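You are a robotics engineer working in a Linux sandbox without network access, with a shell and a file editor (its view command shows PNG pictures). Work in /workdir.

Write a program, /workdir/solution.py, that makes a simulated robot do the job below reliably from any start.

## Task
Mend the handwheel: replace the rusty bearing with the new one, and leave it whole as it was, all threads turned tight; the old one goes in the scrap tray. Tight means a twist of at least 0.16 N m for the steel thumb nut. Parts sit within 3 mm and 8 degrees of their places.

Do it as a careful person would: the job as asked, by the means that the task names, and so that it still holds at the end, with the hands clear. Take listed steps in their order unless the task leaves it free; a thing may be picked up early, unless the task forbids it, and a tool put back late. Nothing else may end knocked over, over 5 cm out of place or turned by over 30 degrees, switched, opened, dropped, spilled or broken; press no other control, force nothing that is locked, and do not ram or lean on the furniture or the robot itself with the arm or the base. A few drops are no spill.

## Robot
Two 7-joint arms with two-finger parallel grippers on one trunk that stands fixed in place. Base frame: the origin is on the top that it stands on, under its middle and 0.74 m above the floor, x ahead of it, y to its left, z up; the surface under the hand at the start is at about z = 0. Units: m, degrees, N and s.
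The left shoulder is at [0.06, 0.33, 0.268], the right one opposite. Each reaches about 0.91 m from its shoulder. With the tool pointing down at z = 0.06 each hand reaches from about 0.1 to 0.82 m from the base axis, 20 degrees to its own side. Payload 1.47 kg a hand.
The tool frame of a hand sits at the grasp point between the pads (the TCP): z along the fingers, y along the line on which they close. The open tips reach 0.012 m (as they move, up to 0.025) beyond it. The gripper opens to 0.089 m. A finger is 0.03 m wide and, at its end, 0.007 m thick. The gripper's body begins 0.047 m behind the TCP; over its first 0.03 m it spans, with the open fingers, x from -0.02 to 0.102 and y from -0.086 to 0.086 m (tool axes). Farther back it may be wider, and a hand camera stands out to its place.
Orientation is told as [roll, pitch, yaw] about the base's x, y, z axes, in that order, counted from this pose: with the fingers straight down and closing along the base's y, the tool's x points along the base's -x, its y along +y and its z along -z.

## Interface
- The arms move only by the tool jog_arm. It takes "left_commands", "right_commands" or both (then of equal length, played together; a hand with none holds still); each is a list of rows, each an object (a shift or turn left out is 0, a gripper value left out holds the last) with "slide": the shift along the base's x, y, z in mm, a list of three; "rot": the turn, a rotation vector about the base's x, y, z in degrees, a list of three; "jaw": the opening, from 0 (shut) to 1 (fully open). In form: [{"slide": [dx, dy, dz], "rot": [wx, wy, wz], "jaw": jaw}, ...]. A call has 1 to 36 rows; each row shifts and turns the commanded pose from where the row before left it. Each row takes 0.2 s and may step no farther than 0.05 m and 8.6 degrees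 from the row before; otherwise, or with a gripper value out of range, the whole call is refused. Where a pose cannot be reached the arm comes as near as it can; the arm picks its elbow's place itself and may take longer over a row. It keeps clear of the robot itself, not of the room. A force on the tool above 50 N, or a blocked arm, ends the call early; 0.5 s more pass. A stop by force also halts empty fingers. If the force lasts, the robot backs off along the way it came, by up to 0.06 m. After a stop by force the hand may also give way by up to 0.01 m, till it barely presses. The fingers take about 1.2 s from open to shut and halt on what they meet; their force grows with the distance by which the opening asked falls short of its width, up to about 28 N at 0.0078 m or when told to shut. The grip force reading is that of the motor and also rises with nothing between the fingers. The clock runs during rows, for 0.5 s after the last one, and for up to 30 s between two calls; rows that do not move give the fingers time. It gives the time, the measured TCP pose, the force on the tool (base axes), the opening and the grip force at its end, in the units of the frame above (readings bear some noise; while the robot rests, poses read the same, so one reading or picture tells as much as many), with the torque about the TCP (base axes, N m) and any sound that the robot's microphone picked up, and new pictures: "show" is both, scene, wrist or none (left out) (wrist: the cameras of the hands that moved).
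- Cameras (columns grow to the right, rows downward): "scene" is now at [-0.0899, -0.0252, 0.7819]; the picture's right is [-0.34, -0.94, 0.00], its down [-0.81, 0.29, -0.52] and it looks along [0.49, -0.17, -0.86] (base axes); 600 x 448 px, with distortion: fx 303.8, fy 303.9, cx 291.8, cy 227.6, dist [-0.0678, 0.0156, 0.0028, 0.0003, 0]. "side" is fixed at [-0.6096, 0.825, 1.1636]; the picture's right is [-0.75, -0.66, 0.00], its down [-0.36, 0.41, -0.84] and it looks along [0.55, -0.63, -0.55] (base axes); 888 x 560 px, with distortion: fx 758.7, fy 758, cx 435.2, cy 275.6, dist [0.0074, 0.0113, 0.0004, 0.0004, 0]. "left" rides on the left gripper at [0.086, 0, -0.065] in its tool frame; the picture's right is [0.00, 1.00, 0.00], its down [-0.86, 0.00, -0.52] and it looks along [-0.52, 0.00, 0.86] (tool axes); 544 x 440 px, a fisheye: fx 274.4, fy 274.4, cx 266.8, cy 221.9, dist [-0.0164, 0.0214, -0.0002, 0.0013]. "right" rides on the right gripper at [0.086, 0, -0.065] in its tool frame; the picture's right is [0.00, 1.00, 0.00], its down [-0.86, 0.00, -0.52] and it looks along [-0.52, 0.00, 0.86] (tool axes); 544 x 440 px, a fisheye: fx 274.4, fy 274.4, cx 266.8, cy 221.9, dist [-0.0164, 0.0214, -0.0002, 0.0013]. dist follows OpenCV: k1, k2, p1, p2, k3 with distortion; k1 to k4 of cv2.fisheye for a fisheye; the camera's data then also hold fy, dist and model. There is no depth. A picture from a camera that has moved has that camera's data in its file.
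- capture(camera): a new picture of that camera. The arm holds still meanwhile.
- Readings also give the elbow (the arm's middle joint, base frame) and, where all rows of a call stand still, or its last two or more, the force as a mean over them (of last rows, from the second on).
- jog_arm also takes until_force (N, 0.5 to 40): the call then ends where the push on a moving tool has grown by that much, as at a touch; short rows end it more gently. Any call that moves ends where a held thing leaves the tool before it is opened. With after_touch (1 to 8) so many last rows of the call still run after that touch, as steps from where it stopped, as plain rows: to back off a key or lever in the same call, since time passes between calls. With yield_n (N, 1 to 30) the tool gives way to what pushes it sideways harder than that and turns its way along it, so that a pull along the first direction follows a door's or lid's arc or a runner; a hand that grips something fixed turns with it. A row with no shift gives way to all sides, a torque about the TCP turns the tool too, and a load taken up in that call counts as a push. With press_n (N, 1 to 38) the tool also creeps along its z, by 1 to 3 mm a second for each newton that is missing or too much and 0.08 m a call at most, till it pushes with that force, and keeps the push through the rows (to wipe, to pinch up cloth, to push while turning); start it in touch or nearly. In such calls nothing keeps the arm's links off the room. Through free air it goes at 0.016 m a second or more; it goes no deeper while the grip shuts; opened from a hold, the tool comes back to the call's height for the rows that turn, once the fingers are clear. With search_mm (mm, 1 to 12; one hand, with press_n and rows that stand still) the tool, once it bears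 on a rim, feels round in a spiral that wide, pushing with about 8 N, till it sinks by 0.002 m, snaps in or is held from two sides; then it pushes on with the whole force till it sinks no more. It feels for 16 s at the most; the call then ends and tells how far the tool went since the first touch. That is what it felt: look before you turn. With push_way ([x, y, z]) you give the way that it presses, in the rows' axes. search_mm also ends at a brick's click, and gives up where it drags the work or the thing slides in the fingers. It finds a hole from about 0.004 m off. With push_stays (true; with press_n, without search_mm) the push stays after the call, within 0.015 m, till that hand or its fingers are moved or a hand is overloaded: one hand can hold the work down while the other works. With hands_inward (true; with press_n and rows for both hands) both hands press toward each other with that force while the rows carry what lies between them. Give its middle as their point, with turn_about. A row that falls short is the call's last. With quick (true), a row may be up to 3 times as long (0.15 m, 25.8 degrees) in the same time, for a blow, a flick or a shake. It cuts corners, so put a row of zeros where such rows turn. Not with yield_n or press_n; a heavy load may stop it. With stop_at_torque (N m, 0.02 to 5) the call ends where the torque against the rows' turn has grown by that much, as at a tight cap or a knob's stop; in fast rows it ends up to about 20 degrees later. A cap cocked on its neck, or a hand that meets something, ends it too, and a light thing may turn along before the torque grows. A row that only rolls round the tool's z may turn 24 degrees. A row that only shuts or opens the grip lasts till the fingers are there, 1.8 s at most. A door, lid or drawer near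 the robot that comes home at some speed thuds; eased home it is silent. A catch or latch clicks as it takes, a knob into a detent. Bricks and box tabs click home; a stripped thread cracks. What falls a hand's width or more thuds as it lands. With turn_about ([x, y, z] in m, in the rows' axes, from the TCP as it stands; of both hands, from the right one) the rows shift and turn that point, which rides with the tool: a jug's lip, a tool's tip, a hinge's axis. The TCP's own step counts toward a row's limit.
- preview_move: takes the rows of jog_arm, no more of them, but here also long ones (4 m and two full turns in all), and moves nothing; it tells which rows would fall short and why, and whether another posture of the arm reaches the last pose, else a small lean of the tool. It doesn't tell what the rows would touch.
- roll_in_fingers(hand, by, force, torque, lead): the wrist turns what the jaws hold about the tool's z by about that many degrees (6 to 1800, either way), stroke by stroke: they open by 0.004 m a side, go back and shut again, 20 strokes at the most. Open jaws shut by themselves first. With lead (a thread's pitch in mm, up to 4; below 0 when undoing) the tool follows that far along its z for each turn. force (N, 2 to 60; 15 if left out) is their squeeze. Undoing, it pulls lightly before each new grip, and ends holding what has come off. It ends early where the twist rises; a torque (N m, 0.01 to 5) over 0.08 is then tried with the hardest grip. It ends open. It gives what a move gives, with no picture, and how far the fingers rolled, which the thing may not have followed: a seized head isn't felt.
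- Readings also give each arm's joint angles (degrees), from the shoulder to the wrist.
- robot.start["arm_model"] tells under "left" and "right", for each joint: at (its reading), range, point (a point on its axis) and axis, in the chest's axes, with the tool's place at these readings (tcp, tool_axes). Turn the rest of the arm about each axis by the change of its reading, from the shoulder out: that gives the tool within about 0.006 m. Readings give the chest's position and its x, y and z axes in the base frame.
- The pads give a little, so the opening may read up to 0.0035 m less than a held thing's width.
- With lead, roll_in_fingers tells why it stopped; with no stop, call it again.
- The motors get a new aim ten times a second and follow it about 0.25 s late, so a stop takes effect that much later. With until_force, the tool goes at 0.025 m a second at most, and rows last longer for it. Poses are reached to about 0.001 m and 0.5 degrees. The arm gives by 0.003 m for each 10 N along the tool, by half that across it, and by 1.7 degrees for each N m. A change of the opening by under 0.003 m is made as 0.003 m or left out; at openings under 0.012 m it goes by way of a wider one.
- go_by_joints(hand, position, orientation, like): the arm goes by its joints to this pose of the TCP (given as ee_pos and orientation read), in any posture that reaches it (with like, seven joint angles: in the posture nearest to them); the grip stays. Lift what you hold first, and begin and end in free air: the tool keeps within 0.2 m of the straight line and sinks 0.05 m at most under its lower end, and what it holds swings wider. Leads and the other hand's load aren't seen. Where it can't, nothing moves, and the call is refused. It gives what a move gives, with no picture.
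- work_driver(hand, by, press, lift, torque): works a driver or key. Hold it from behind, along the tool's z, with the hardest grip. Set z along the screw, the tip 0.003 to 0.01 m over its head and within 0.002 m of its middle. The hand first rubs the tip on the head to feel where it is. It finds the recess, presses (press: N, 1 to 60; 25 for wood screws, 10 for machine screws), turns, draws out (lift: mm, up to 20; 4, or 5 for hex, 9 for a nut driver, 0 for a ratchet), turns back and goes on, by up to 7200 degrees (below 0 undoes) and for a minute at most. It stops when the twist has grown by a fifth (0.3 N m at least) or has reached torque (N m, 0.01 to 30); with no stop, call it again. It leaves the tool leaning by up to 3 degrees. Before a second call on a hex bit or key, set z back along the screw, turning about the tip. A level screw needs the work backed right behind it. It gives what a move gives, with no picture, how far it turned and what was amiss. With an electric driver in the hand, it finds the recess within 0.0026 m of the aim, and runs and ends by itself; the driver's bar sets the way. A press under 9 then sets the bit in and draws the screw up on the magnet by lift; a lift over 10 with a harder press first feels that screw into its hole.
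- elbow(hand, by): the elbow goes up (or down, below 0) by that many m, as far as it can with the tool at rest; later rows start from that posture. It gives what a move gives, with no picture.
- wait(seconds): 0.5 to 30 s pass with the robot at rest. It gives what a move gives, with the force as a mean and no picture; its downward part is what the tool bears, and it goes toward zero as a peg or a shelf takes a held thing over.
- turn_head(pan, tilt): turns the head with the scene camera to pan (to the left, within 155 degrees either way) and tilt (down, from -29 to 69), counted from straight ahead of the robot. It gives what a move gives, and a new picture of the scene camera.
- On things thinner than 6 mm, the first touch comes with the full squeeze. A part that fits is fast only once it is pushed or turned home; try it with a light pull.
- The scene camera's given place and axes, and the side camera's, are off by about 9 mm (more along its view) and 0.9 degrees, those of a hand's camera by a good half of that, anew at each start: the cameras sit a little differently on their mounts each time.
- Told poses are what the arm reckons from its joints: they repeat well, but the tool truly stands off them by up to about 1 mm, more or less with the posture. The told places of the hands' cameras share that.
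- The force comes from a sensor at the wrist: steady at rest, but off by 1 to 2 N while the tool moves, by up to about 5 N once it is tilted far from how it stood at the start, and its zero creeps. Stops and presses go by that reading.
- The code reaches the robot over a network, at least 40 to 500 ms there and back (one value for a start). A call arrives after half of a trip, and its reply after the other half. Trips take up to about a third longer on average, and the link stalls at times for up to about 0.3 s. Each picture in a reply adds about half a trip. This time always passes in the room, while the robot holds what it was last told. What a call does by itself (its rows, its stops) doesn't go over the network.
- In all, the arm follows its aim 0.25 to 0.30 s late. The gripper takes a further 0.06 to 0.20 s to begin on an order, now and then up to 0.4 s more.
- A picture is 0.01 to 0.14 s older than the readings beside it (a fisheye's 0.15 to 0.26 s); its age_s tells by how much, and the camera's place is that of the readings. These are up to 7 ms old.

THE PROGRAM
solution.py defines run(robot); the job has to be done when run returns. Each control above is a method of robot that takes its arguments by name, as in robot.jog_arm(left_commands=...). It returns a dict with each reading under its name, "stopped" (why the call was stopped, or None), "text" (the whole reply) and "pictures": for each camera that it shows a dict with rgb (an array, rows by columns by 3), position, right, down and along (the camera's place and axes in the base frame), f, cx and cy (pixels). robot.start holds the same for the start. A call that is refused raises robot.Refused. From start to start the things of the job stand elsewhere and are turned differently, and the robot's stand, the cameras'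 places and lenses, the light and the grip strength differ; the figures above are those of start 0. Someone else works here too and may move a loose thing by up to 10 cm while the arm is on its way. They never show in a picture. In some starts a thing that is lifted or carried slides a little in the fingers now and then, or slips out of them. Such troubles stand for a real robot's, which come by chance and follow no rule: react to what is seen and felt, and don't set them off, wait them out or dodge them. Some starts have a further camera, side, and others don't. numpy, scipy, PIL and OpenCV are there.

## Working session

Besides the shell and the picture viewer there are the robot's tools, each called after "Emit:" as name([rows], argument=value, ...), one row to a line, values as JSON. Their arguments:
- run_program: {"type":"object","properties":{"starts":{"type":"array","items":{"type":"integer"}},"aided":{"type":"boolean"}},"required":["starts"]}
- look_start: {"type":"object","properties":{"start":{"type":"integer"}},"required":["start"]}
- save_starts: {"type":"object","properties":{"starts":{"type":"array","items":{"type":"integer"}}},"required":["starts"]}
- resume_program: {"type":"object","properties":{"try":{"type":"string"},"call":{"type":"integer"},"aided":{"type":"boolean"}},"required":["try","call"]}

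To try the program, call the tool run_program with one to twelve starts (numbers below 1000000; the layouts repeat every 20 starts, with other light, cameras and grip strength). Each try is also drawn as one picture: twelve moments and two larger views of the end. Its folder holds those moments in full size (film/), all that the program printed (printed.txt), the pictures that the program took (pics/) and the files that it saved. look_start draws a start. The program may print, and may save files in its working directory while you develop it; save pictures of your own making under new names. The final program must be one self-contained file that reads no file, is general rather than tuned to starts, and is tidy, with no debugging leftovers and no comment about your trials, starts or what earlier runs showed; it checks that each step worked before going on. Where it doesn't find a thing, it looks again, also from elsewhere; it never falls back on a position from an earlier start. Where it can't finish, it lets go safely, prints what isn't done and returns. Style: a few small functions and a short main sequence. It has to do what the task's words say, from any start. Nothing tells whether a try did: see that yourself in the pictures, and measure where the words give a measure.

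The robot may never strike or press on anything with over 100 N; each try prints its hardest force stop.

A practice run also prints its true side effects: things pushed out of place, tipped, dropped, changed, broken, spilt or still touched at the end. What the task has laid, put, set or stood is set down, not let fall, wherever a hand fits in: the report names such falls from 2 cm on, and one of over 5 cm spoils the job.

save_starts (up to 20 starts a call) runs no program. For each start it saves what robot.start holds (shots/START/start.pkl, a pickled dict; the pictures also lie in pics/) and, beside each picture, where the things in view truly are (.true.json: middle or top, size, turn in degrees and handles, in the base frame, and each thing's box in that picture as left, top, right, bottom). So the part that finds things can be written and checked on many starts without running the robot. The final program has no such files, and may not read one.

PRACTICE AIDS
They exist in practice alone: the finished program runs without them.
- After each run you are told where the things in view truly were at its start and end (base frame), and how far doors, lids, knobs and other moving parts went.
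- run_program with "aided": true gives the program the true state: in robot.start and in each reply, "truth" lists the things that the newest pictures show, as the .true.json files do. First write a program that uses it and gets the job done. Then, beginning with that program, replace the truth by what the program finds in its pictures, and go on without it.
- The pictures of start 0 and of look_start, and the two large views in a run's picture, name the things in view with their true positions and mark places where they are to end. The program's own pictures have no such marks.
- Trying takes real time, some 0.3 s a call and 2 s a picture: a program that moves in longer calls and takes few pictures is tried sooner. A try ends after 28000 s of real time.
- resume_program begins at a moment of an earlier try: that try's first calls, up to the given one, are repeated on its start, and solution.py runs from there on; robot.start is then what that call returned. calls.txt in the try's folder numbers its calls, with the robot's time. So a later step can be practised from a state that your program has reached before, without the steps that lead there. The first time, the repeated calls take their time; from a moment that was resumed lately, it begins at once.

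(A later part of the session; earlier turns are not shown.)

View /workdir/v/scene0.png

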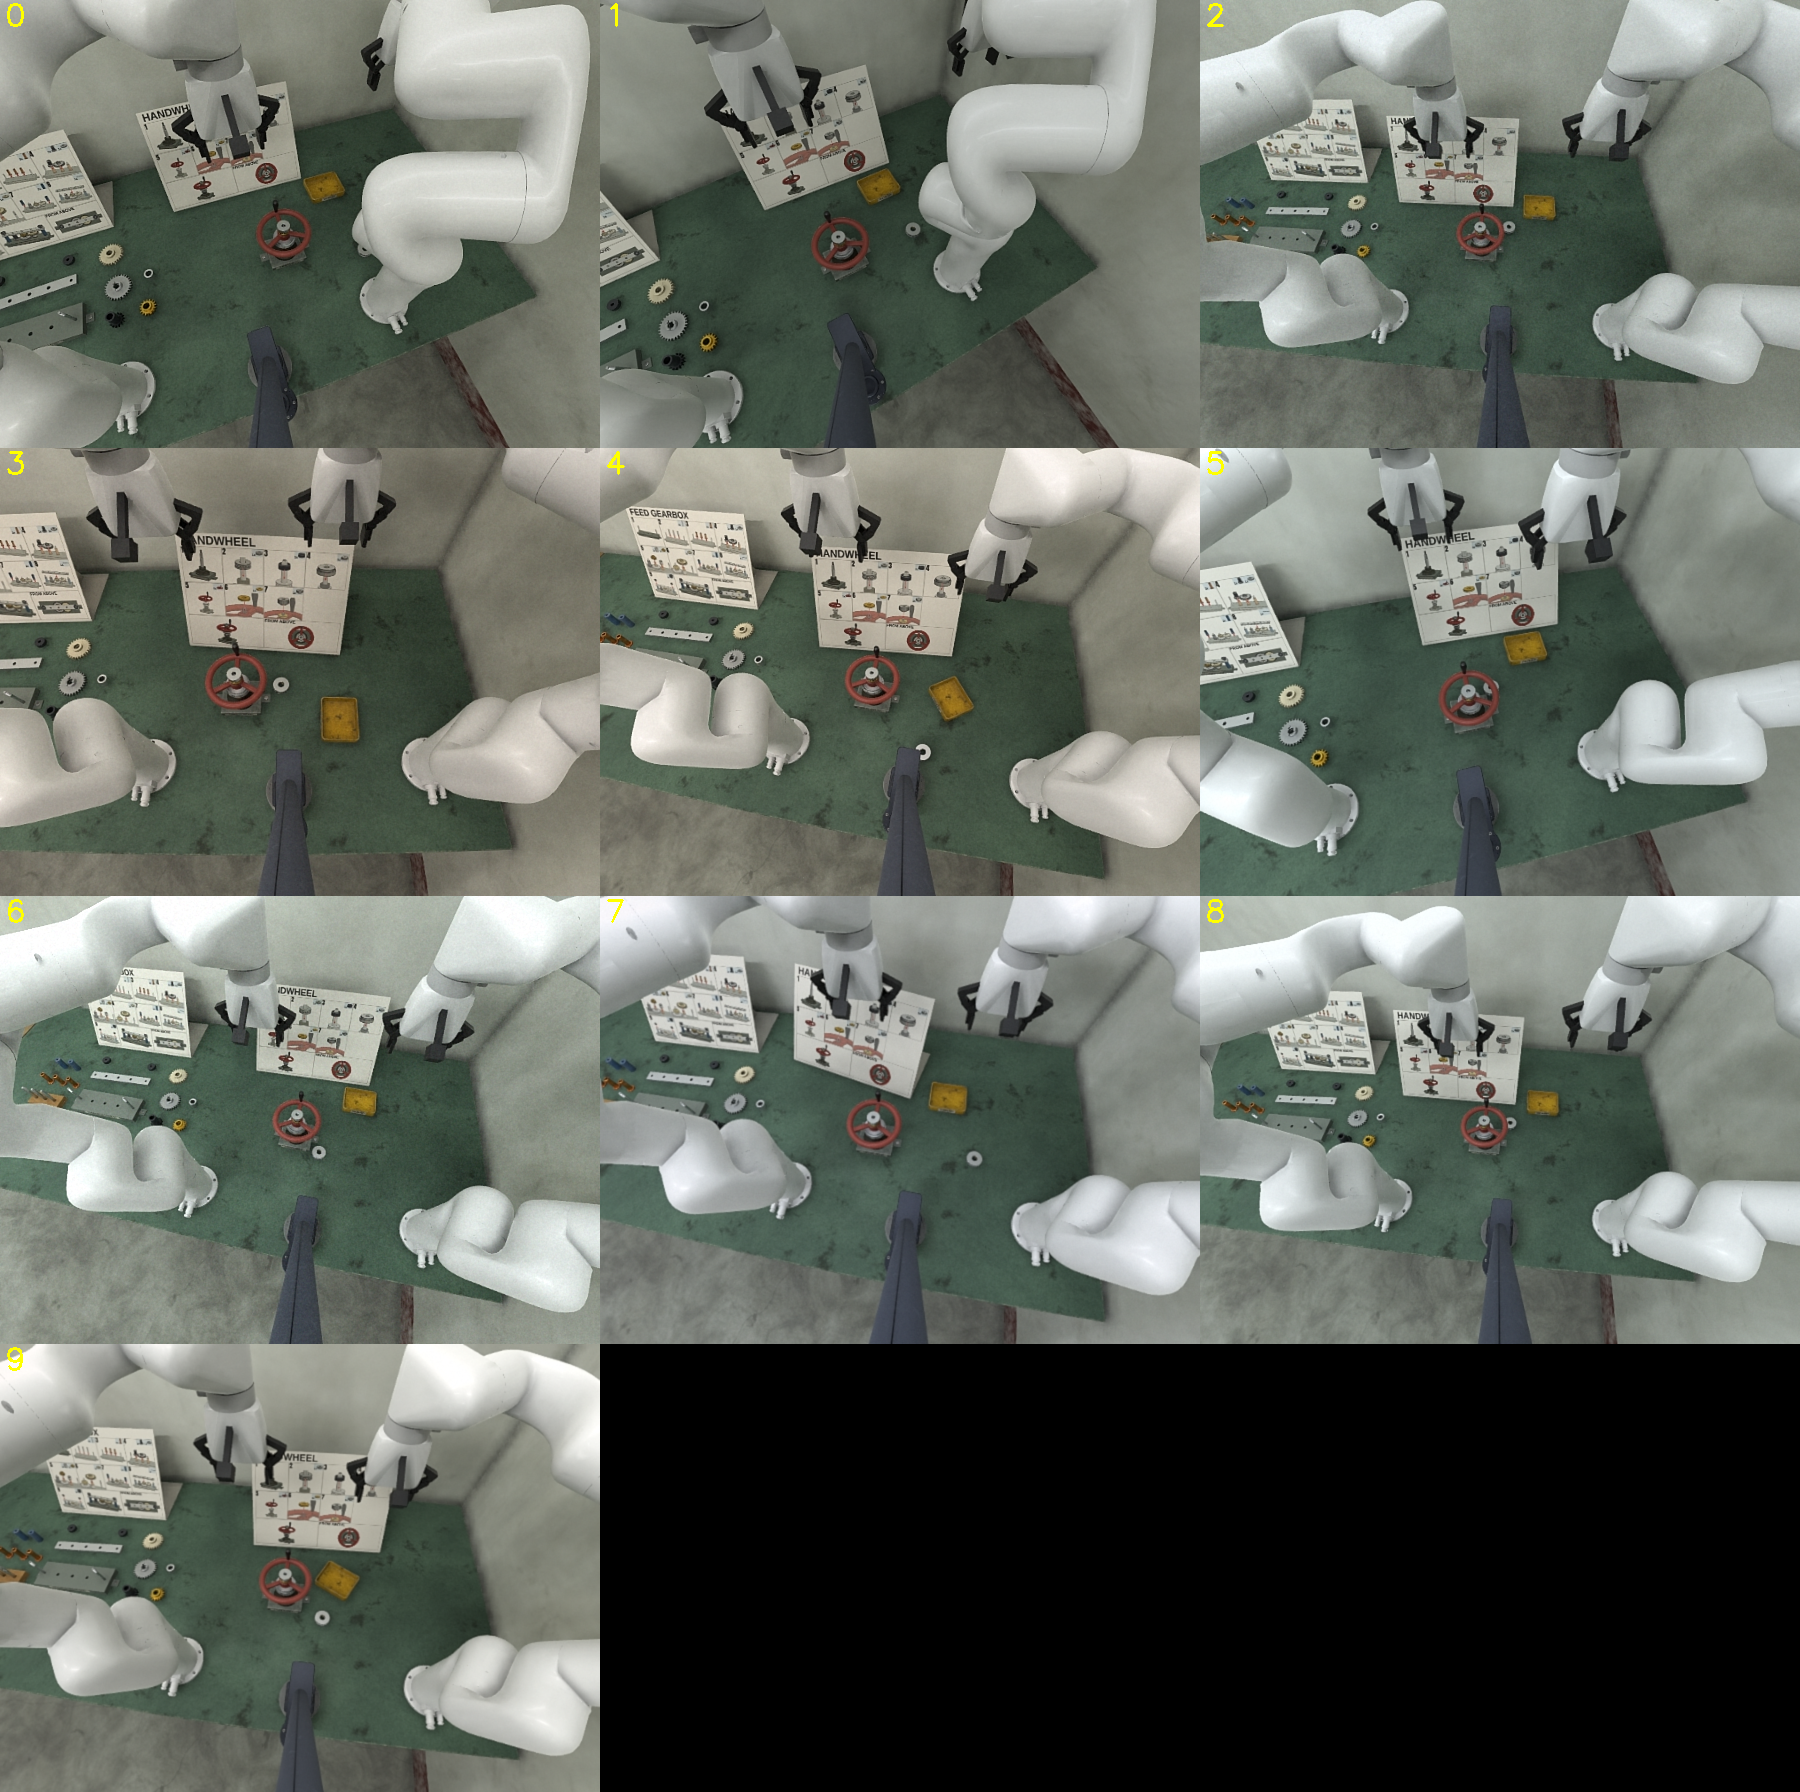

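View /workdir/v/scene1.png

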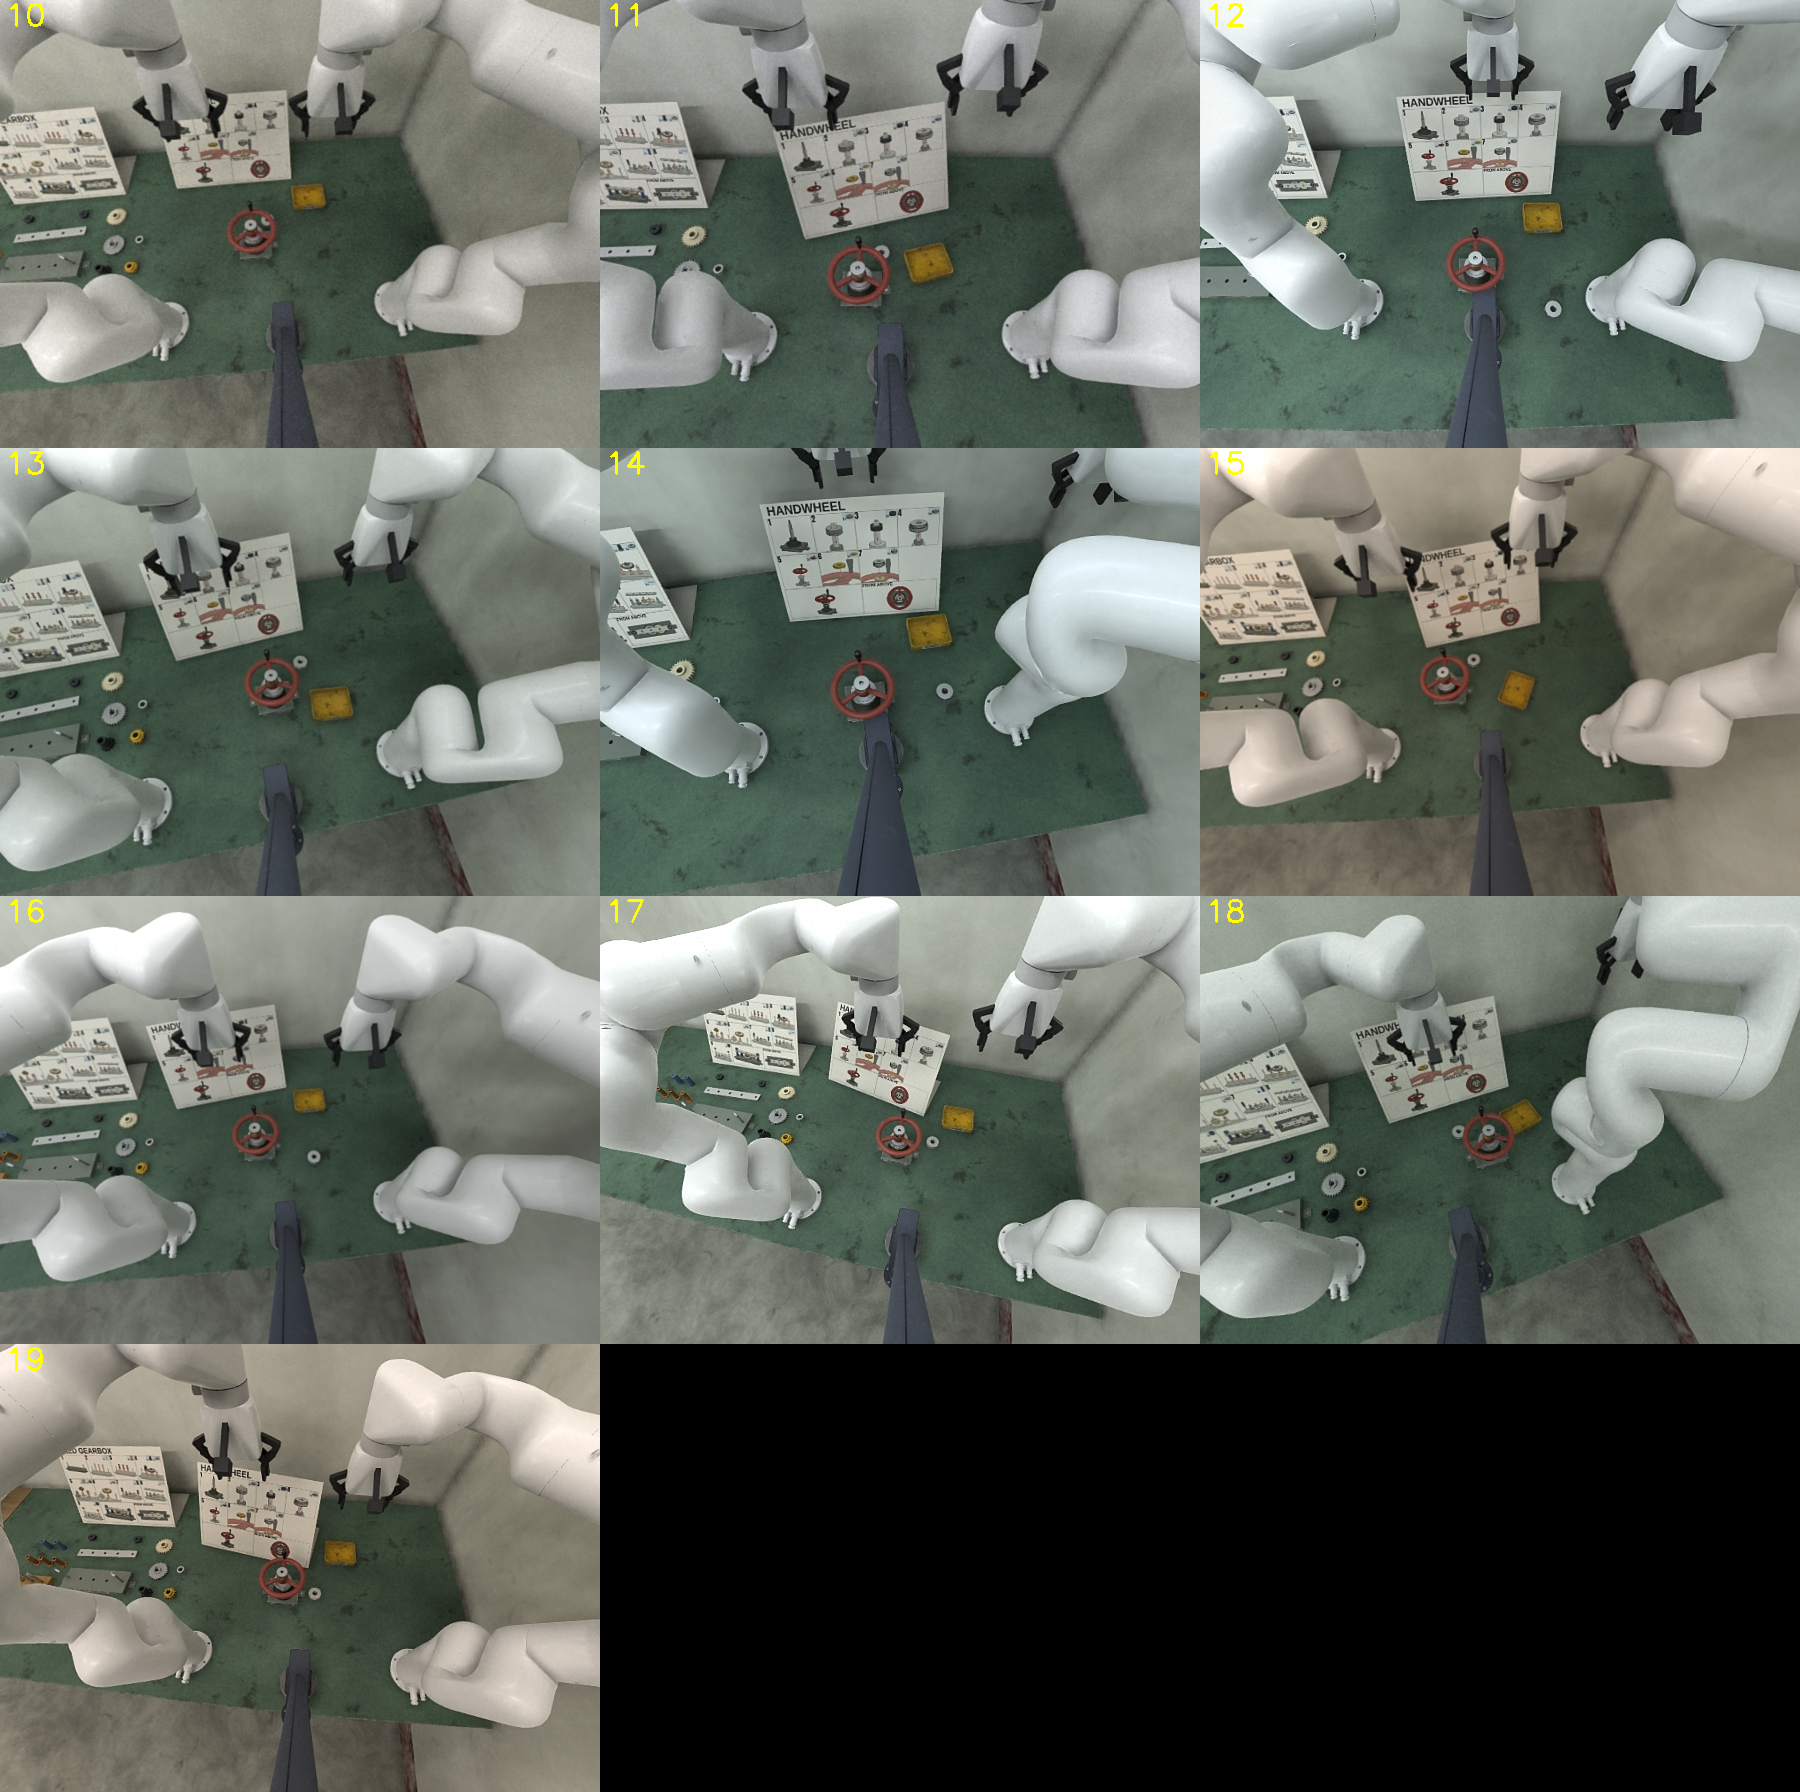

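```bash
cd /workdir; cat > lib0.py <<'EOF'
import numpy as np, cv2, pickle
from scipy.spatial.transform import Rotation as Rot
R0 = np.diag([-1.0, 1.0, -1.0])
def ori(rpy): return Rot.from_euler('xyz', rpy, degrees=True)
class Arm:
    def __init__(s, robot, hand):
        s.robot, s.hand = robot, hand
        s.r = robot.start
        s.p = np.array(s.r[hand+'_ee_pos'], float); s.R = ori(s.r[hand+'_orientation'])
    def get(s, k): return np.array(s.r[s.hand+'_'+k], float)
    def sync(s):
        s.p = s.get('ee_pos'); s.R = ori(s.get('orientation'))
    def jog(s, rows, **kw):
        s.r = s.robot.jog_arm(**{s.hand+'_commands': rows}, **kw)
        return s.r
    def rows(s, p, rpy=None, step=0.03, turn=8.0, jaw=None):
        p = np.array(p, float); R = s.R if rpy is None else ori(rpy)
        d = p - s.p; w = (R * s.R.inv()).as_rotvec(degrees=True)
        n = int(max(1, np.ceil(np.linalg.norm(d)/step), np.ceil(np.linalg.norm(w)/turn)))
        row = {'slide': list(map(float, d*1000/n)), 'rot': list(map(float, w/n))}
        if jaw is not None: row['jaw'] = float(jaw)
        s.p, s.R = p, R
        return [dict(row) for _ in range(n)]
    def go(s, p, rpy=None, step=0.03, turn=8.0, jaw=None, **kw):
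        rows = s.rows(p, rpy, step, turn, jaw)
        for i in range(0, len(rows), 36):
            s.jog(rows[i:i+36], **kw)
            if s.r['stopped']: print('STOPPED', s.r['stopped']); s.sync(); break
        print('go', np.round(p,4), rpy, '->', s.get('ee_pos'), s.get('orientation'), 'F', s.get('force'), 'J', s.get('joint angles'), 't', s.r['t'])
        return s.r
    def jaw(s, w):
        s.jog([{'jaw': float(min(1, w/0.089))}])
        print('jaw', w, '->', s.get('finger_gap'), s.get('gripper_force'), s.get('force'), s.get('moment'))
    def snap(s):
        return s.robot.capture(camera=s.hand)['pictures'][s.hand]
EOF
cat > body.py <<'EOF'
def run(robot):
    L = Arm(robot, 'left'); R = Arm(robot, 'right')
    print([k for k in dir(robot) if not k.startswith('_')])
    L.go([0.35, 0.25, 0.40], [0,0,0])
    # leaflet
    R.go([0.40, -0.16, 0.33], [0,0,0]); 
    R.go([0.42, -0.16, 0.27], [0,-25,0]); R.snap()
    R.go([0.42, 0.03, 0.27], [0,-25,0]); R.snap()
    R.go([0.45, -0.06, 0.20], [0,-20,0]); R.snap()
    R.go([0.36, -0.13, 0.30], [0,0,0])
    R.go([0.282, -0.13, 0.20], [0,0,0]); R.snap()
    R.go([0.282+0.04, -0.13, 0.21], [0,0,0]); R.snap()
    R.go([0.282, -0.26, 0.22], [0,0,90])
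    R.go([0.282, -0.24, 0.09], [30,0,90]) if False else None
    R.go([0.282, -0.24, 0.09], [0,-30,90]); R.snap()
    R.go([0.282, -0.23, 0.05], [0,-45,90]); R.snap()
    r = robot.preview_move(right_commands=[{'slide':[0,0,200]}]); print(r)
    R.go([0.282, -0.26, 0.22], [0,-45,90])
EOF
cat lib0.py body.py > solution.py
```

```text
(no output)
```

Emit:
run_program(starts=[0], aided=true)

```text
start 0: the program ran to its end; ended at 23 s after 20 calls; force stops 0; side effects: none; picture: runs/002_start0/film.png
truly, at the start (base frame, m): new bearing middle [0.209, -0.346, 0.007], turned 44.0 degrees; graduated dial middle [0.282, -0.13, 0.086], turned -90.0 degrees; red handwheel middle [0.282, -0.13, 0.13], turned -90.0 degrees; brass washer middle [0.282, -0.13, 0.125], turned -90.0 degrees; steel thumb nut middle [0.282, -0.13, 0.136], turned -90.0 degrees; rusty bearing middle [0.282, -0.13, 0.057], turned -90.0 degrees; scrap tray top [0.452, -0.32, 0.004], turned 90.0 degrees; scrap tray middle [0.452, -0.32, 0.012], turned -90.0 degrees; handwheel leaflet middle [0.617, -0.058, 0.133], turned -91.0 degrees
truly, at the end (base frame, m): new bearing middle [0.209, -0.346, 0.007], turned 44.0 degrees; black collar middle [0.282, -0.13, 0.07], turned -90.0 degrees; graduated dial middle [0.282, -0.13, 0.086], turned -90.0 degrees; red handwheel middle [0.282, -0.13, 0.13], turned -90.0 degrees; brass washer middle [0.282, -0.13, 0.125], turned -90.0 degrees; steel thumb nut middle [0.282, -0.13, 0.136], turned -90.0 degrees; rusty bearing middle [0.282, -0.13, 0.057], turned -90.0 degrees; scrap tray top [0.452, -0.32, 0.004], turned 90.0 degrees; scrap tray middle [0.452, -0.32, 0.012], turned -90.0 degrees; short spacer middle [0.332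, 0.245, 0.012], turned -90.0 degrees; brass gear middle [0.242, 0.26, 0.012], turned -90.0 degrees; steel gear middle [0.327, 0.335, 0.012], turned -90.0 degrees; black gear middle [0.237, 0.345, 0.021], turned -90.0 degrees; cream gear middle [0.437, 0.35, 0.009], turned -90.0 degrees
   0.05 ] [0, -45, 90] -> [ 0.2833 -0.3092  0.049 ] [  0.1 -45.3  90.1] F [-0.3  0.   0.3] J [-25.7  -5.1  -2.6 164.   47.4  57.5  22.2] t 20.5
{'stopped': None, 'text': 'every row is in reach', 'every row is in reach': '', 'truth': [{'name': 'new bearing', 'centre': [0.209, -0.346, 0.007], 'size': [0.042, 0.042, 0.014], 'yaw': 44.0, 'tilt': 0, 'foot_top_z': [0.0, 0.014]}, {'name': 'black collar', 'centre': [0.282, -0.13, 0.07], 'size': [0.03, 0.03, 0.012], 'yaw': -90.0, 'tilt': 0, 'foot_top_z': [0.064, 0.076]}, {'name': 'graduated dial', 'centre': [0.282, -0.13, 0.086], 'size': [0.058, 0.058, 0.02], 'yaw': -90.0, 'tilt': 0, 'foot_top_z': [0.076, 0.096]}, {'name': 'red handwheel', 'centre': [0.282, -0.13, 0.13], 'size': [0.147, 0.147, 0.068], 'yaw': -90.0, 'tilt': 0, 'foot_top_z': [0.096, 0.164]}, {'name': 'brass washer', 'centre': [0.282, -0.13, 0.125], 'size': [0.03, 0.03, 0.005], 'yaw': -90.0, 'tilt': 0, 'foot_top_z': [0.122, 0.127]}, {'name': 'steel thumb nut', 'centre': [0.282, -0.13, 0.136], 'size': [0.032, 0.032, 0.017], 'yaw': -90.0, 'tilt': 0, 'foot_top_z': [0.128, 0.145]}, {'name': 'rusty bearing', 'centre': [0.282, -0.13, 0.057], 'size': [0.042, 0.042, 0.014], 'yaw': -90.0, 'tilt': 0, 'foot_top_z': [0.05, 0.064]}, {'name': 'scrap tray', 'top': [0.452, -0.32, 0.004], 'size': [0.1, 0.08], 'yaw': 90.0}, {'name': 'scrap tray', 'centre': [0.452, -0.32, 0.012], 'size': [0.11, 0.09, 0.024], 'yaw': -90.0, 'tilt': 0, 'foot_top_z': [0.0, 0.024]}, {'name': 'short spacer', 'centre': [0.332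, 0.245, 0.012], 'size': [0.025, 0.025, 0.023], 'yaw': -90.0, 'tilt': 0, 'foot_top_z': [0.0, 0.023]}, {'name': 'brass gear', 'centre': [0.242, 0.26, 0.012], 'size': [0.044, 0.044, 0.024], 'yaw': -90.0, 'tilt': 0, 'foot_top_z': [0.0, 0.024]}, {'name': 'steel gear', 'centre': [0.327, 0.335, 0.012], 'size': [0.074, 0.074, 0.023], 'yaw': -90.0, 'tilt': 0, 'foot_top_z': [0.0, 0.023]}, {'name': 'black gear', 'centre': [0.237, 0.345, 0.021], 'size': [0.04, 0.039, 0.042], 'yaw': -90.0, 'tilt': 0, 'foot_top_z': [0.0, 0.042]}, {'name': 'handwheel leaflet', 'centre': [0.617, -0.058, 0.133], 'size': [0.42, 0.193, 0.265], 'yaw': -91.0, 'tilt': 0, 'foot_top_z': [0.0, 0.265]}, {'name': 'cream gear', 'centre': [0.437, 0.35, 0.009], 'size': [0.069, 0.07, 0.018], 'yaw': -90.0, 'tilt': 0, 'foot_top_z': [0.0, 0.019]}], 'pictures': {}}
go [ 0.282 -0.26   0.22 ] [0, -45, 90] -> [ 0.282  -0.3384  0.2198] [ -0.2 -44.8  90.1] F [ 0.  -0.1  0.3] J [-31.7 -32.5  -7.1 153.4  30.8  89.   44.2] t 22.5
```

```bash
cd /workdir; ls runs/002_start0 runs/002_start0/pics; cut -c1-220 runs/002_start0/printed.txt; cat runs/002_start0/calls.txt | cut -c1-150
cat > mont.py <<'EOF'
import sys,cv2,numpy as np
# mont.py out cols scale files...
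out,cols,sc=sys.argv[1],int(sys.argv[2]),float(sys.argv[3])
ims=[]
for f in sys.argv[4:]:
    im=cv2.imread(f); im=cv2.resize(im,None,fx=sc,fy=sc,interpolation=cv2.INTER_CUBIC if sc>1 else cv2.INTER_AREA)
    cv2.putText(im,'/'.join(f.split('/')[-3::2]),(5,15),0,0.5,(0,255,255),1); ims.append(im)
h=max(i.shape[0] for i in ims); w=max(i.shape[1] for i in ims)
ims=[cv2.copyMakeBorder(i,0,h-i.shape[0],0,w-i.shape[1],0) for i in ims]
while len(ims)%cols: ims.append(ims[0]*0)
cv2.imwrite(out,np.vstack([np.hstack(ims[r:r+cols]) for r in range(0,len(ims),cols)]))
EOF
python3 mont.py v/a.png 2 1.6 $(ls runs/002_start0/pics/*right.png | tail -7 | head -3);python3 mont.py v/b.png 2 1.6 $(ls runs/002_start0/pics/*right.png | tail -4)
```

```text
runs/002_start0:
calls.txt
film
film.png
pics
printed.txt
solution.py

runs/002_start0/pics:
000_left.json
000_left.png
000_right.json
000_right.png
000_scene.json
000_scene.png
000_side.json
000_side.png
005_right.json
005_right.png
007_right.json
007_right.png
009_right.json
009_right.png
013_right.json
013_right.png
015_right.json
015_right.png
019_right.json
019_right.png
021_right.json
021_right.png
['Refused', 'start']
go [0.35 0.25 0.4 ] [0, 0, 0] -> [0.3496 0.2503 0.4005] [-0.1  0.  -0.1] F [0.2 0.2 0. ] J [  33.9  -33.1  -12.   117.7   -6.5   94.8 -156.9] t 2.9
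go [ 0.4  -0.16  0.33] [0, 0, 0] -> [ 0.3998 -0.1592  0.3297] [-0.2  0.   0. ] F [ 0.   0.1 -0.1] J [-59.8 -51.8  55.1 116.   40.4  97.6 168.3] t 5.4
go [ 0.42 -0.16  0.27] [0, -25, 0] -> [ 0.4202 -0.1604  0.27  ] [  0.1 -25.1   0. ] F [-0.2  0.  -0.3] J [-46.5 -71.   56.  142.   58.9  69.8 163.2] t 6.9
go [0.42 0.03 0.27] [0, -25, 0] -> [ 0.4199 -0.0493  0.2693] [  0.  -25.1   0. ] F [-0.1  0.1 -0.1] J [-49.7 -77.3  63.1 129.   64.8  76.8 175.4] t 8.6
go [ 0.45 -0.06  0.2 ] [0, -20, 0] -> [ 0.4502 -0.139   0.1998] [  0.  -20.1   0.3] F [ 0.2 -0.1 -0.1] J [-53.7 -65.2  70.4 138.8  65.2  64.1 163. ] t 10.1
go [ 0.36 -0.13  0.3 ] [0, 0, 0] -> [ 0.36   -0.2092  0.3004] [-0.1 -0.1 -0.1] F [-0.2  0.5 -0.3] J [-53.1 -57.5  47.6 129.9  38.6  95.2 161.6] t 12.0
go [ 0.282 -0.13   0.2  ] [0, 0, 0] -> [ 0.2823 -0.2096  0.2   ] [-0.2  0.  -0.1] F [ 0.  -0.3 -0.2] J [-37.3 -73.5  48.8 153.7  46.   91.4 162.2] t 13.6
go [ 0.322 -0.13   0.21 ] [0, 0, 0] -> [ 0.3221 -0.2093  0.2094] [-0.2  0.3  0. ] F [-0.3  0.2 -0.2] J [-45.2 -66.6  52.3 147.2  46.3  88.4 160.2] t 14.7
go [ 0.282 -0.26   0.22 ] [0, 0, 90] -> [ 0.2826 -0.3386  0.2198] [ 0.   0.1 90.1] F [ 0.   0.4 -0.1] J [-28.3 -57.2  20.6 158.5  17.6  77.5  69.2] t 17.8
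go [ 0.282 -0.24   0.09 ] [0, -30, 90] -> [ 0.2829 -0.3192  0.09  ] [  0.1 -30.2  90.2] F [0.1 0.  0.1] J [-26.3 -27.7   5.4 169.2  36.9  57.   42.4] t 19.4
go [ 0.282 -0.23   0.05 ] [0, -45, 90] -> [ 0.2833 -0.3092  0.049 ] [  0.1 -45.3  90.1] F [-0.3  0.   0.3] J [-25.7  -5.1  -2.6 164.   47.4  57.5  22.2] t 20.5
{'stopped': None, 'text': 'every row is in reach', 'every row is in reach': '', 'truth': [{'name': 'new bearing', 'centre': [0.209, -0.346, 0.007], 'size': [0.042, 0.042, 0.014], 'yaw': 44.0, 'tilt': 0, 'foot_top_z': [0.
go [ 0.282 -0.26   0.22 ] [0, -45, 90] -> [ 0.282  -0.3384  0.2198] [ -0.2 -44.8  90.1] F [ 0.  -0.1  0.3] J [-31.7 -32.5  -7.1 153.4  30.8  89.   44.2] t 22.5
1 2.9 s jog_arm
2 5.4 s jog_arm
3 6.9 s jog_arm
4 7.0 s capture
5 8.6 s jog_arm
6 8.7 s capture
7 10.1 s jog_arm
8 10.2 s capture
9 12.0 s jog_arm
10 13.6 s jog_arm
11 13.7 s capture
12 14.7 s jog_arm
13 14.8 s capture
14 17.8 s jog_arm
15 19.4 s jog_arm
16 19.5 s capture
17 20.5 s jog_arm
18 20.6 s capture
19 20.7 s preview_move
20 22.5 s jog_arm
```

View /workdir/v/a.png

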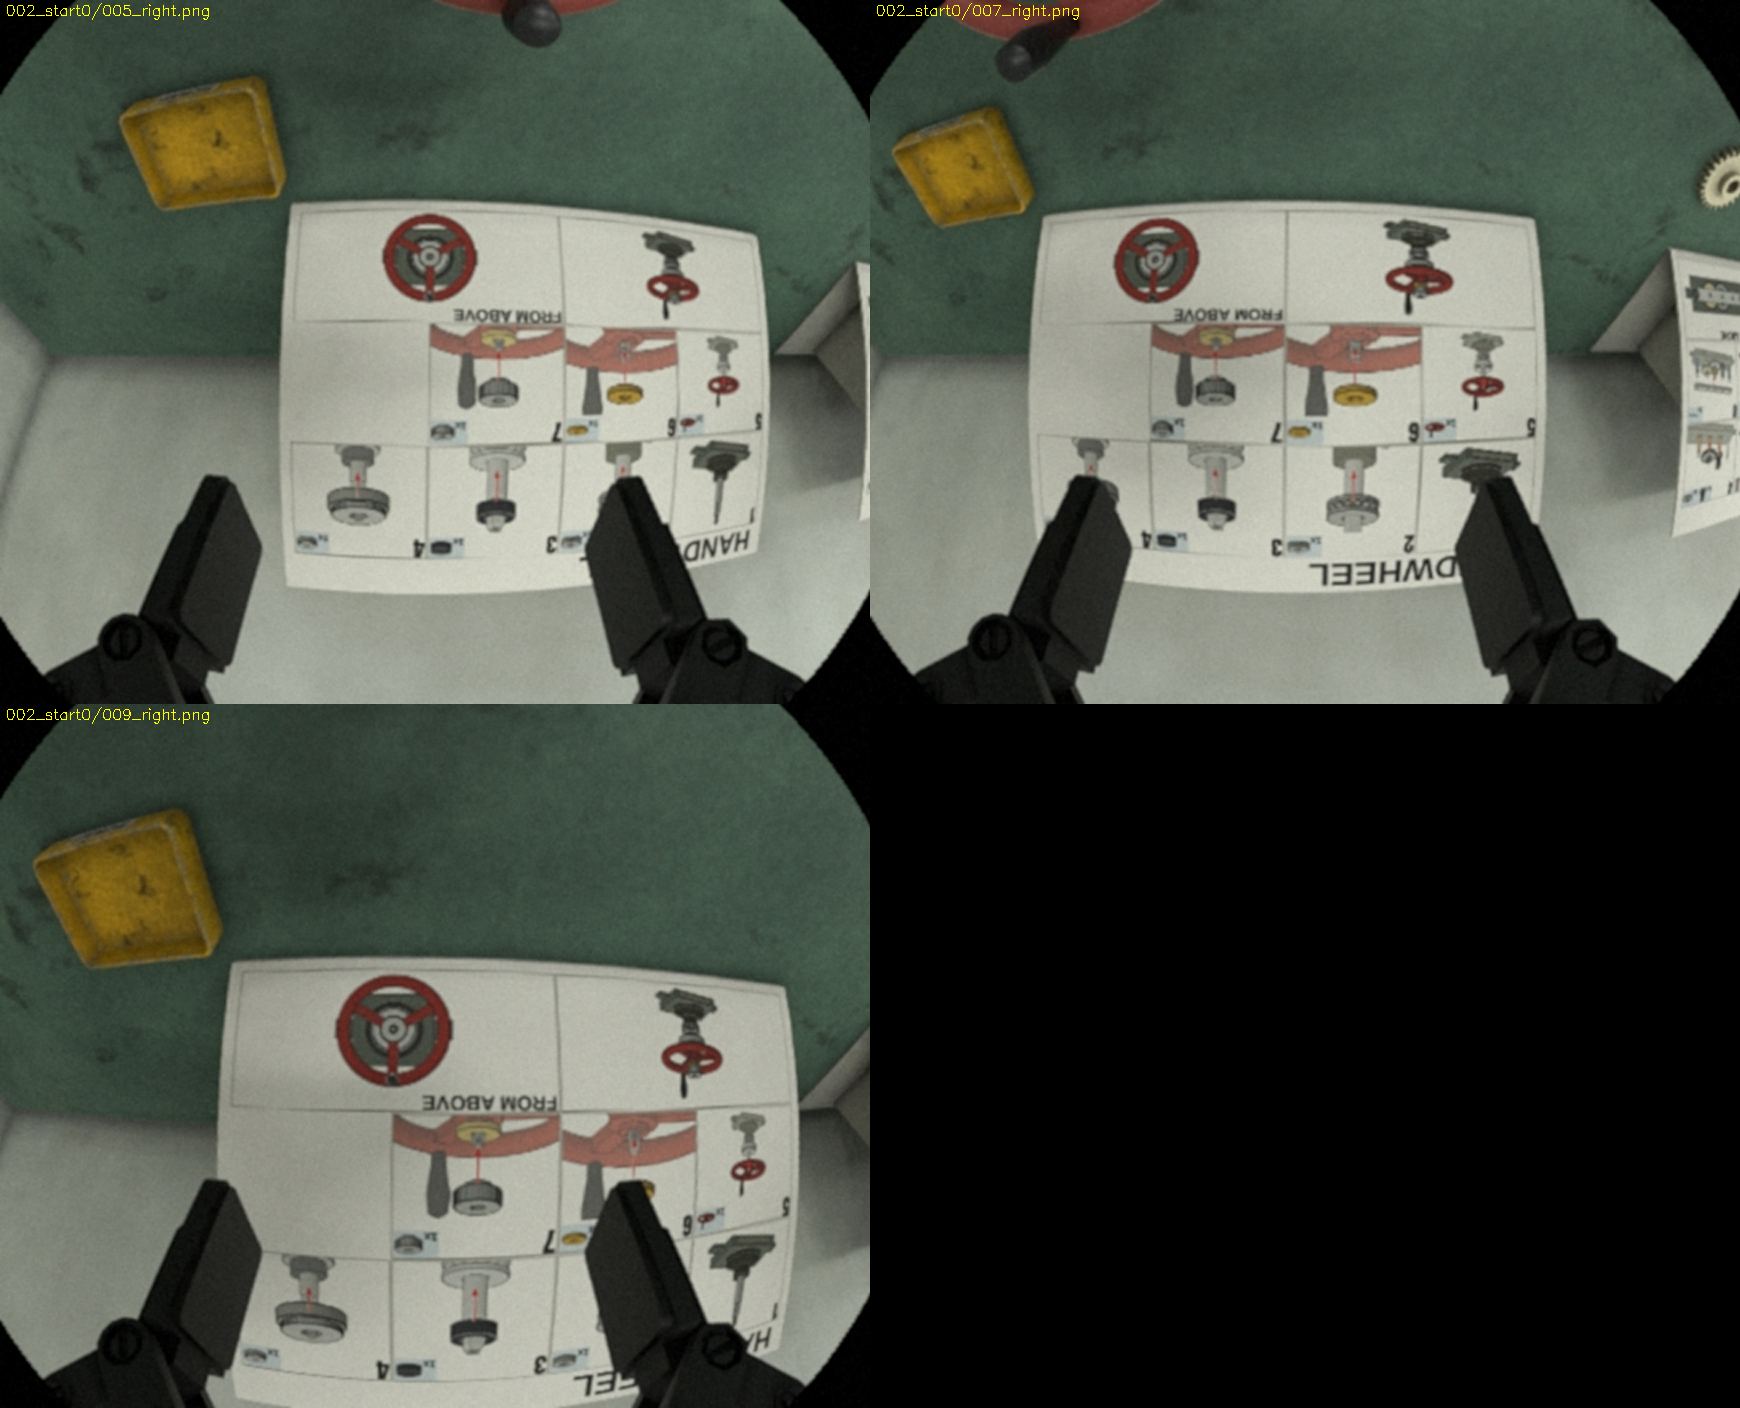

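View /workdir/v/b.png

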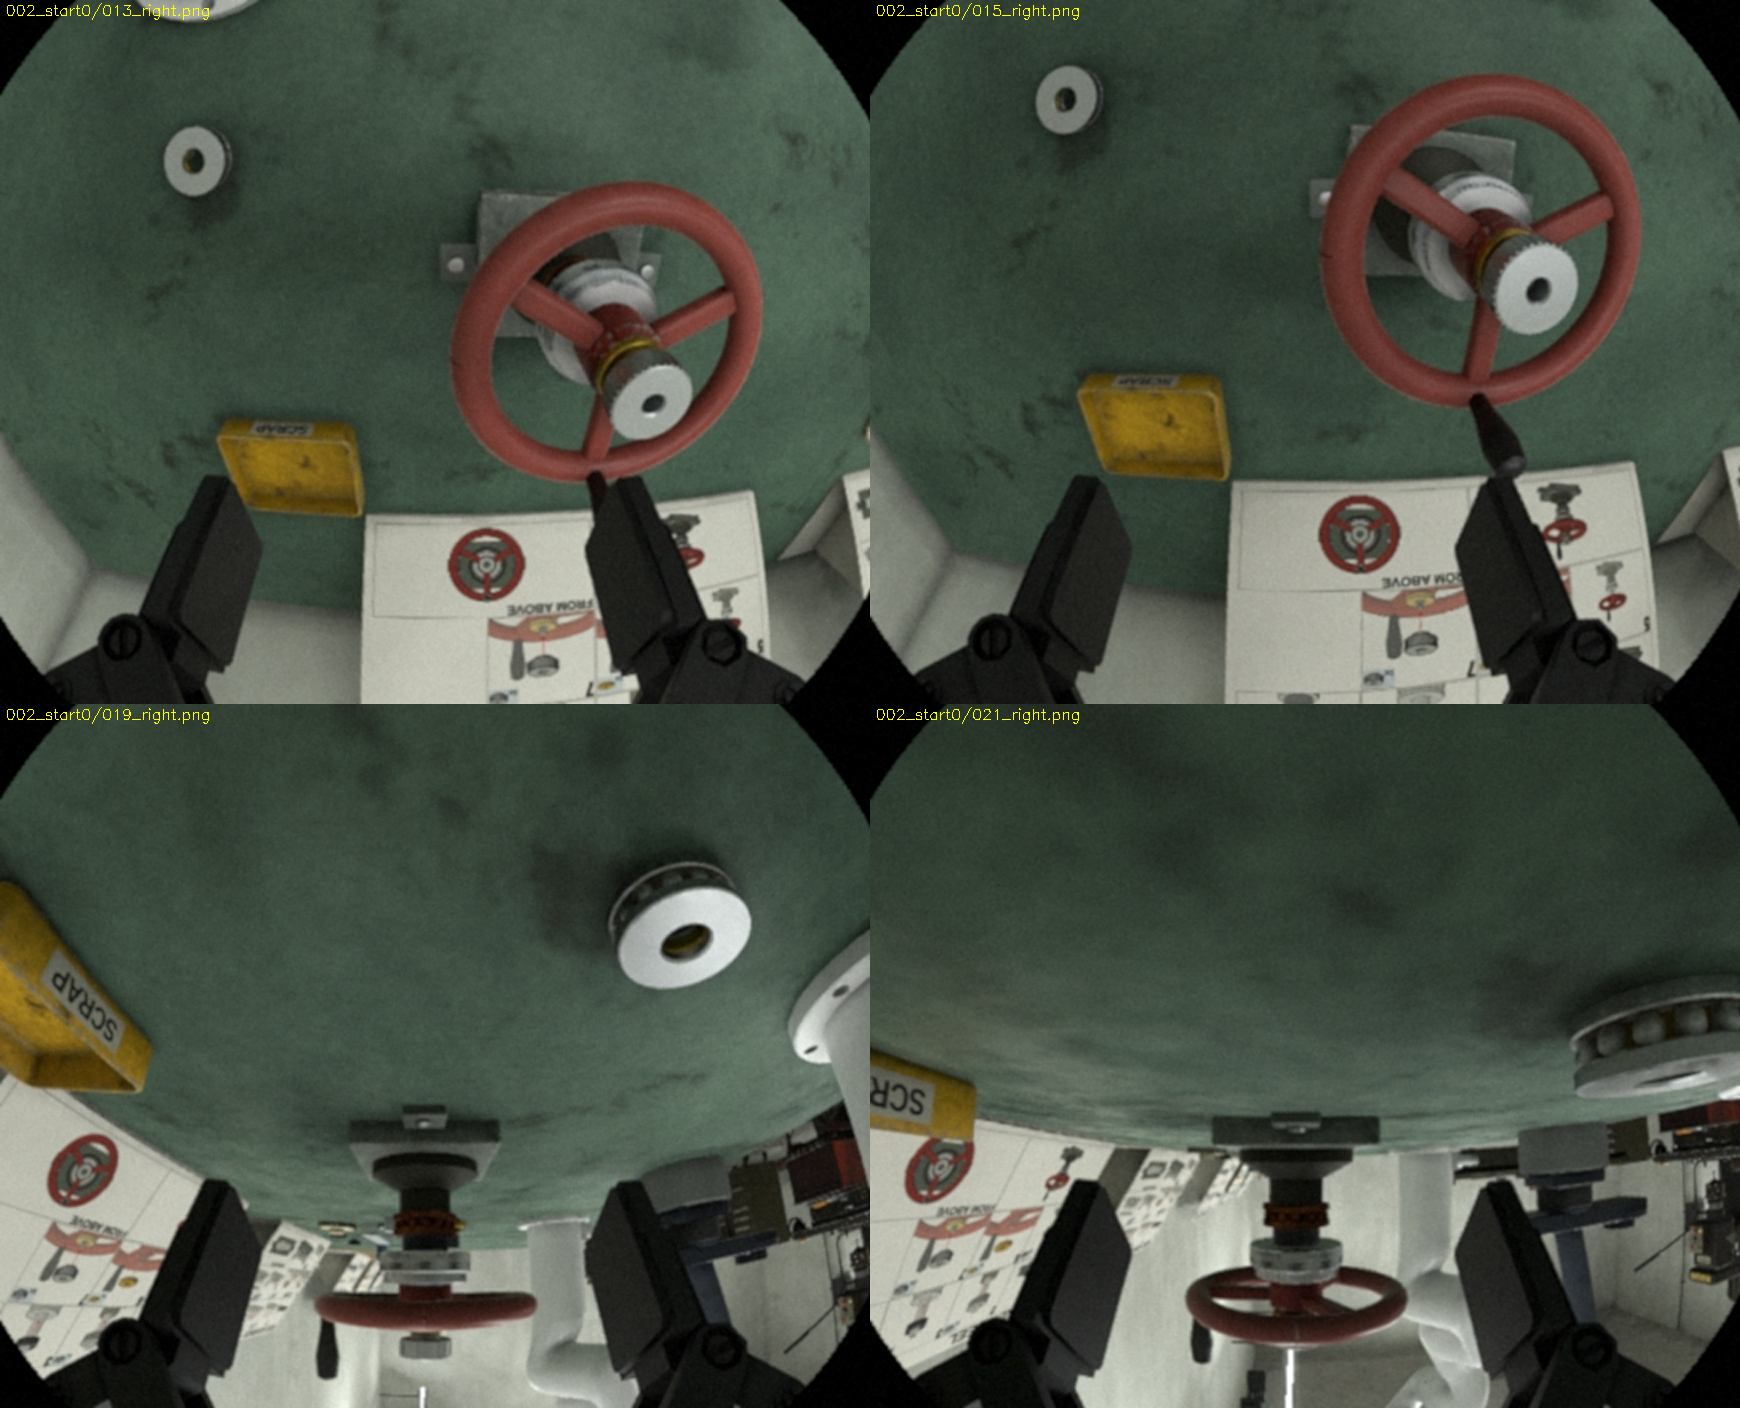

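```bash
cd /workdir; python3 - <<'EOF'
s=open('lib0.py').read()
s=s.replace("        rows = s.rows(p, rpy, step, turn, jaw)\n        for","        if np.linalg.norm(s.get('ee_pos')-s.p)>0.004: s.sync()\n        rows = s.rows(p, rpy, step, turn, jaw)\n        for")
s+='''
def txt(r):
    return ' | '.join(l for l in r['text'].split('\\n') if not l.startswith(('left_','chest','head','right_elbow','truth')))[:900]
def tru(r, names=None):
    for t in r.get('truth', []):
        if 'centre' in t and any(n in t['name'] for n in (names or ['bearing','collar','dial','red','washer','nut'])): print('    ', t['name'], t['centre'], t['yaw'], t['tilt'], t['foot_top_z'])
'''
open('lib0.py','w').write(s)
EOF
cat > body.py <<'EOF'
def run(robot):
    L = Arm(robot, 'left'); R = Arm(robot, 'right')
    L.go([0.30, 0.50, 0.40], [0,0,0])
    R.go([0.33, -0.10, 0.20], [0,0,0])
    R.go([0.33, -0.10, 0.04], [0,0,0])
    for w in (0.089, 0.07, 0.058, 0.042, 0.03, 0.015, 0.0):
        R.jaw(w); R.snap()
        R.go([0.33,-0.10,0.005], step=0.002, until_force=3)
        print(txt(R.r))
        R.r = robot.wait(seconds=0.5); print('   touch', w, R.get('ee_pos'), R.get('force'))
        R.sync(); R.go([0.33,-0.10,0.035])
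    R.jaw(0.089)
    R.go([0.33, -0.10, 0.22], [0,0,0])
    R.go([0.282, -0.03, 0.21], [0,0,90])
    R.go([0.282, 0.02, 0.19], [0,-20,90]); R.snap()
    R.go([0.282, -0.03, 0.21], [0,-20,90])
    R.go([0.282, -0.02, 0.14], [0,-40,90]); R.snap()
    R.go([0.282, -0.02, 0.21], [0,-20,90])
    R.go([0.282, 0.07, 0.21], [0,0,0]); R.snap()
    R.go([0.34, 0.07, 0.21], [0,0,0]); R.snap()
    R.go([0.282, 0.07, 0.21], [0,0,0])
    R.jaw(0.05)
    R.go([0.282, 0.07, 0.157], [0,0,0], step=0.01); R.snap()
    R.jaw(0.0); R.snap()
    R.r = robot.roll_in_fingers(hand='right', by=-720, force=30, lead=-1.5); print(txt(R.r)); R.r=robot.capture(camera='right'); tru(R.r)
EOF
cat lib0.py body.py > solution.py
```

```text
(no output)
```

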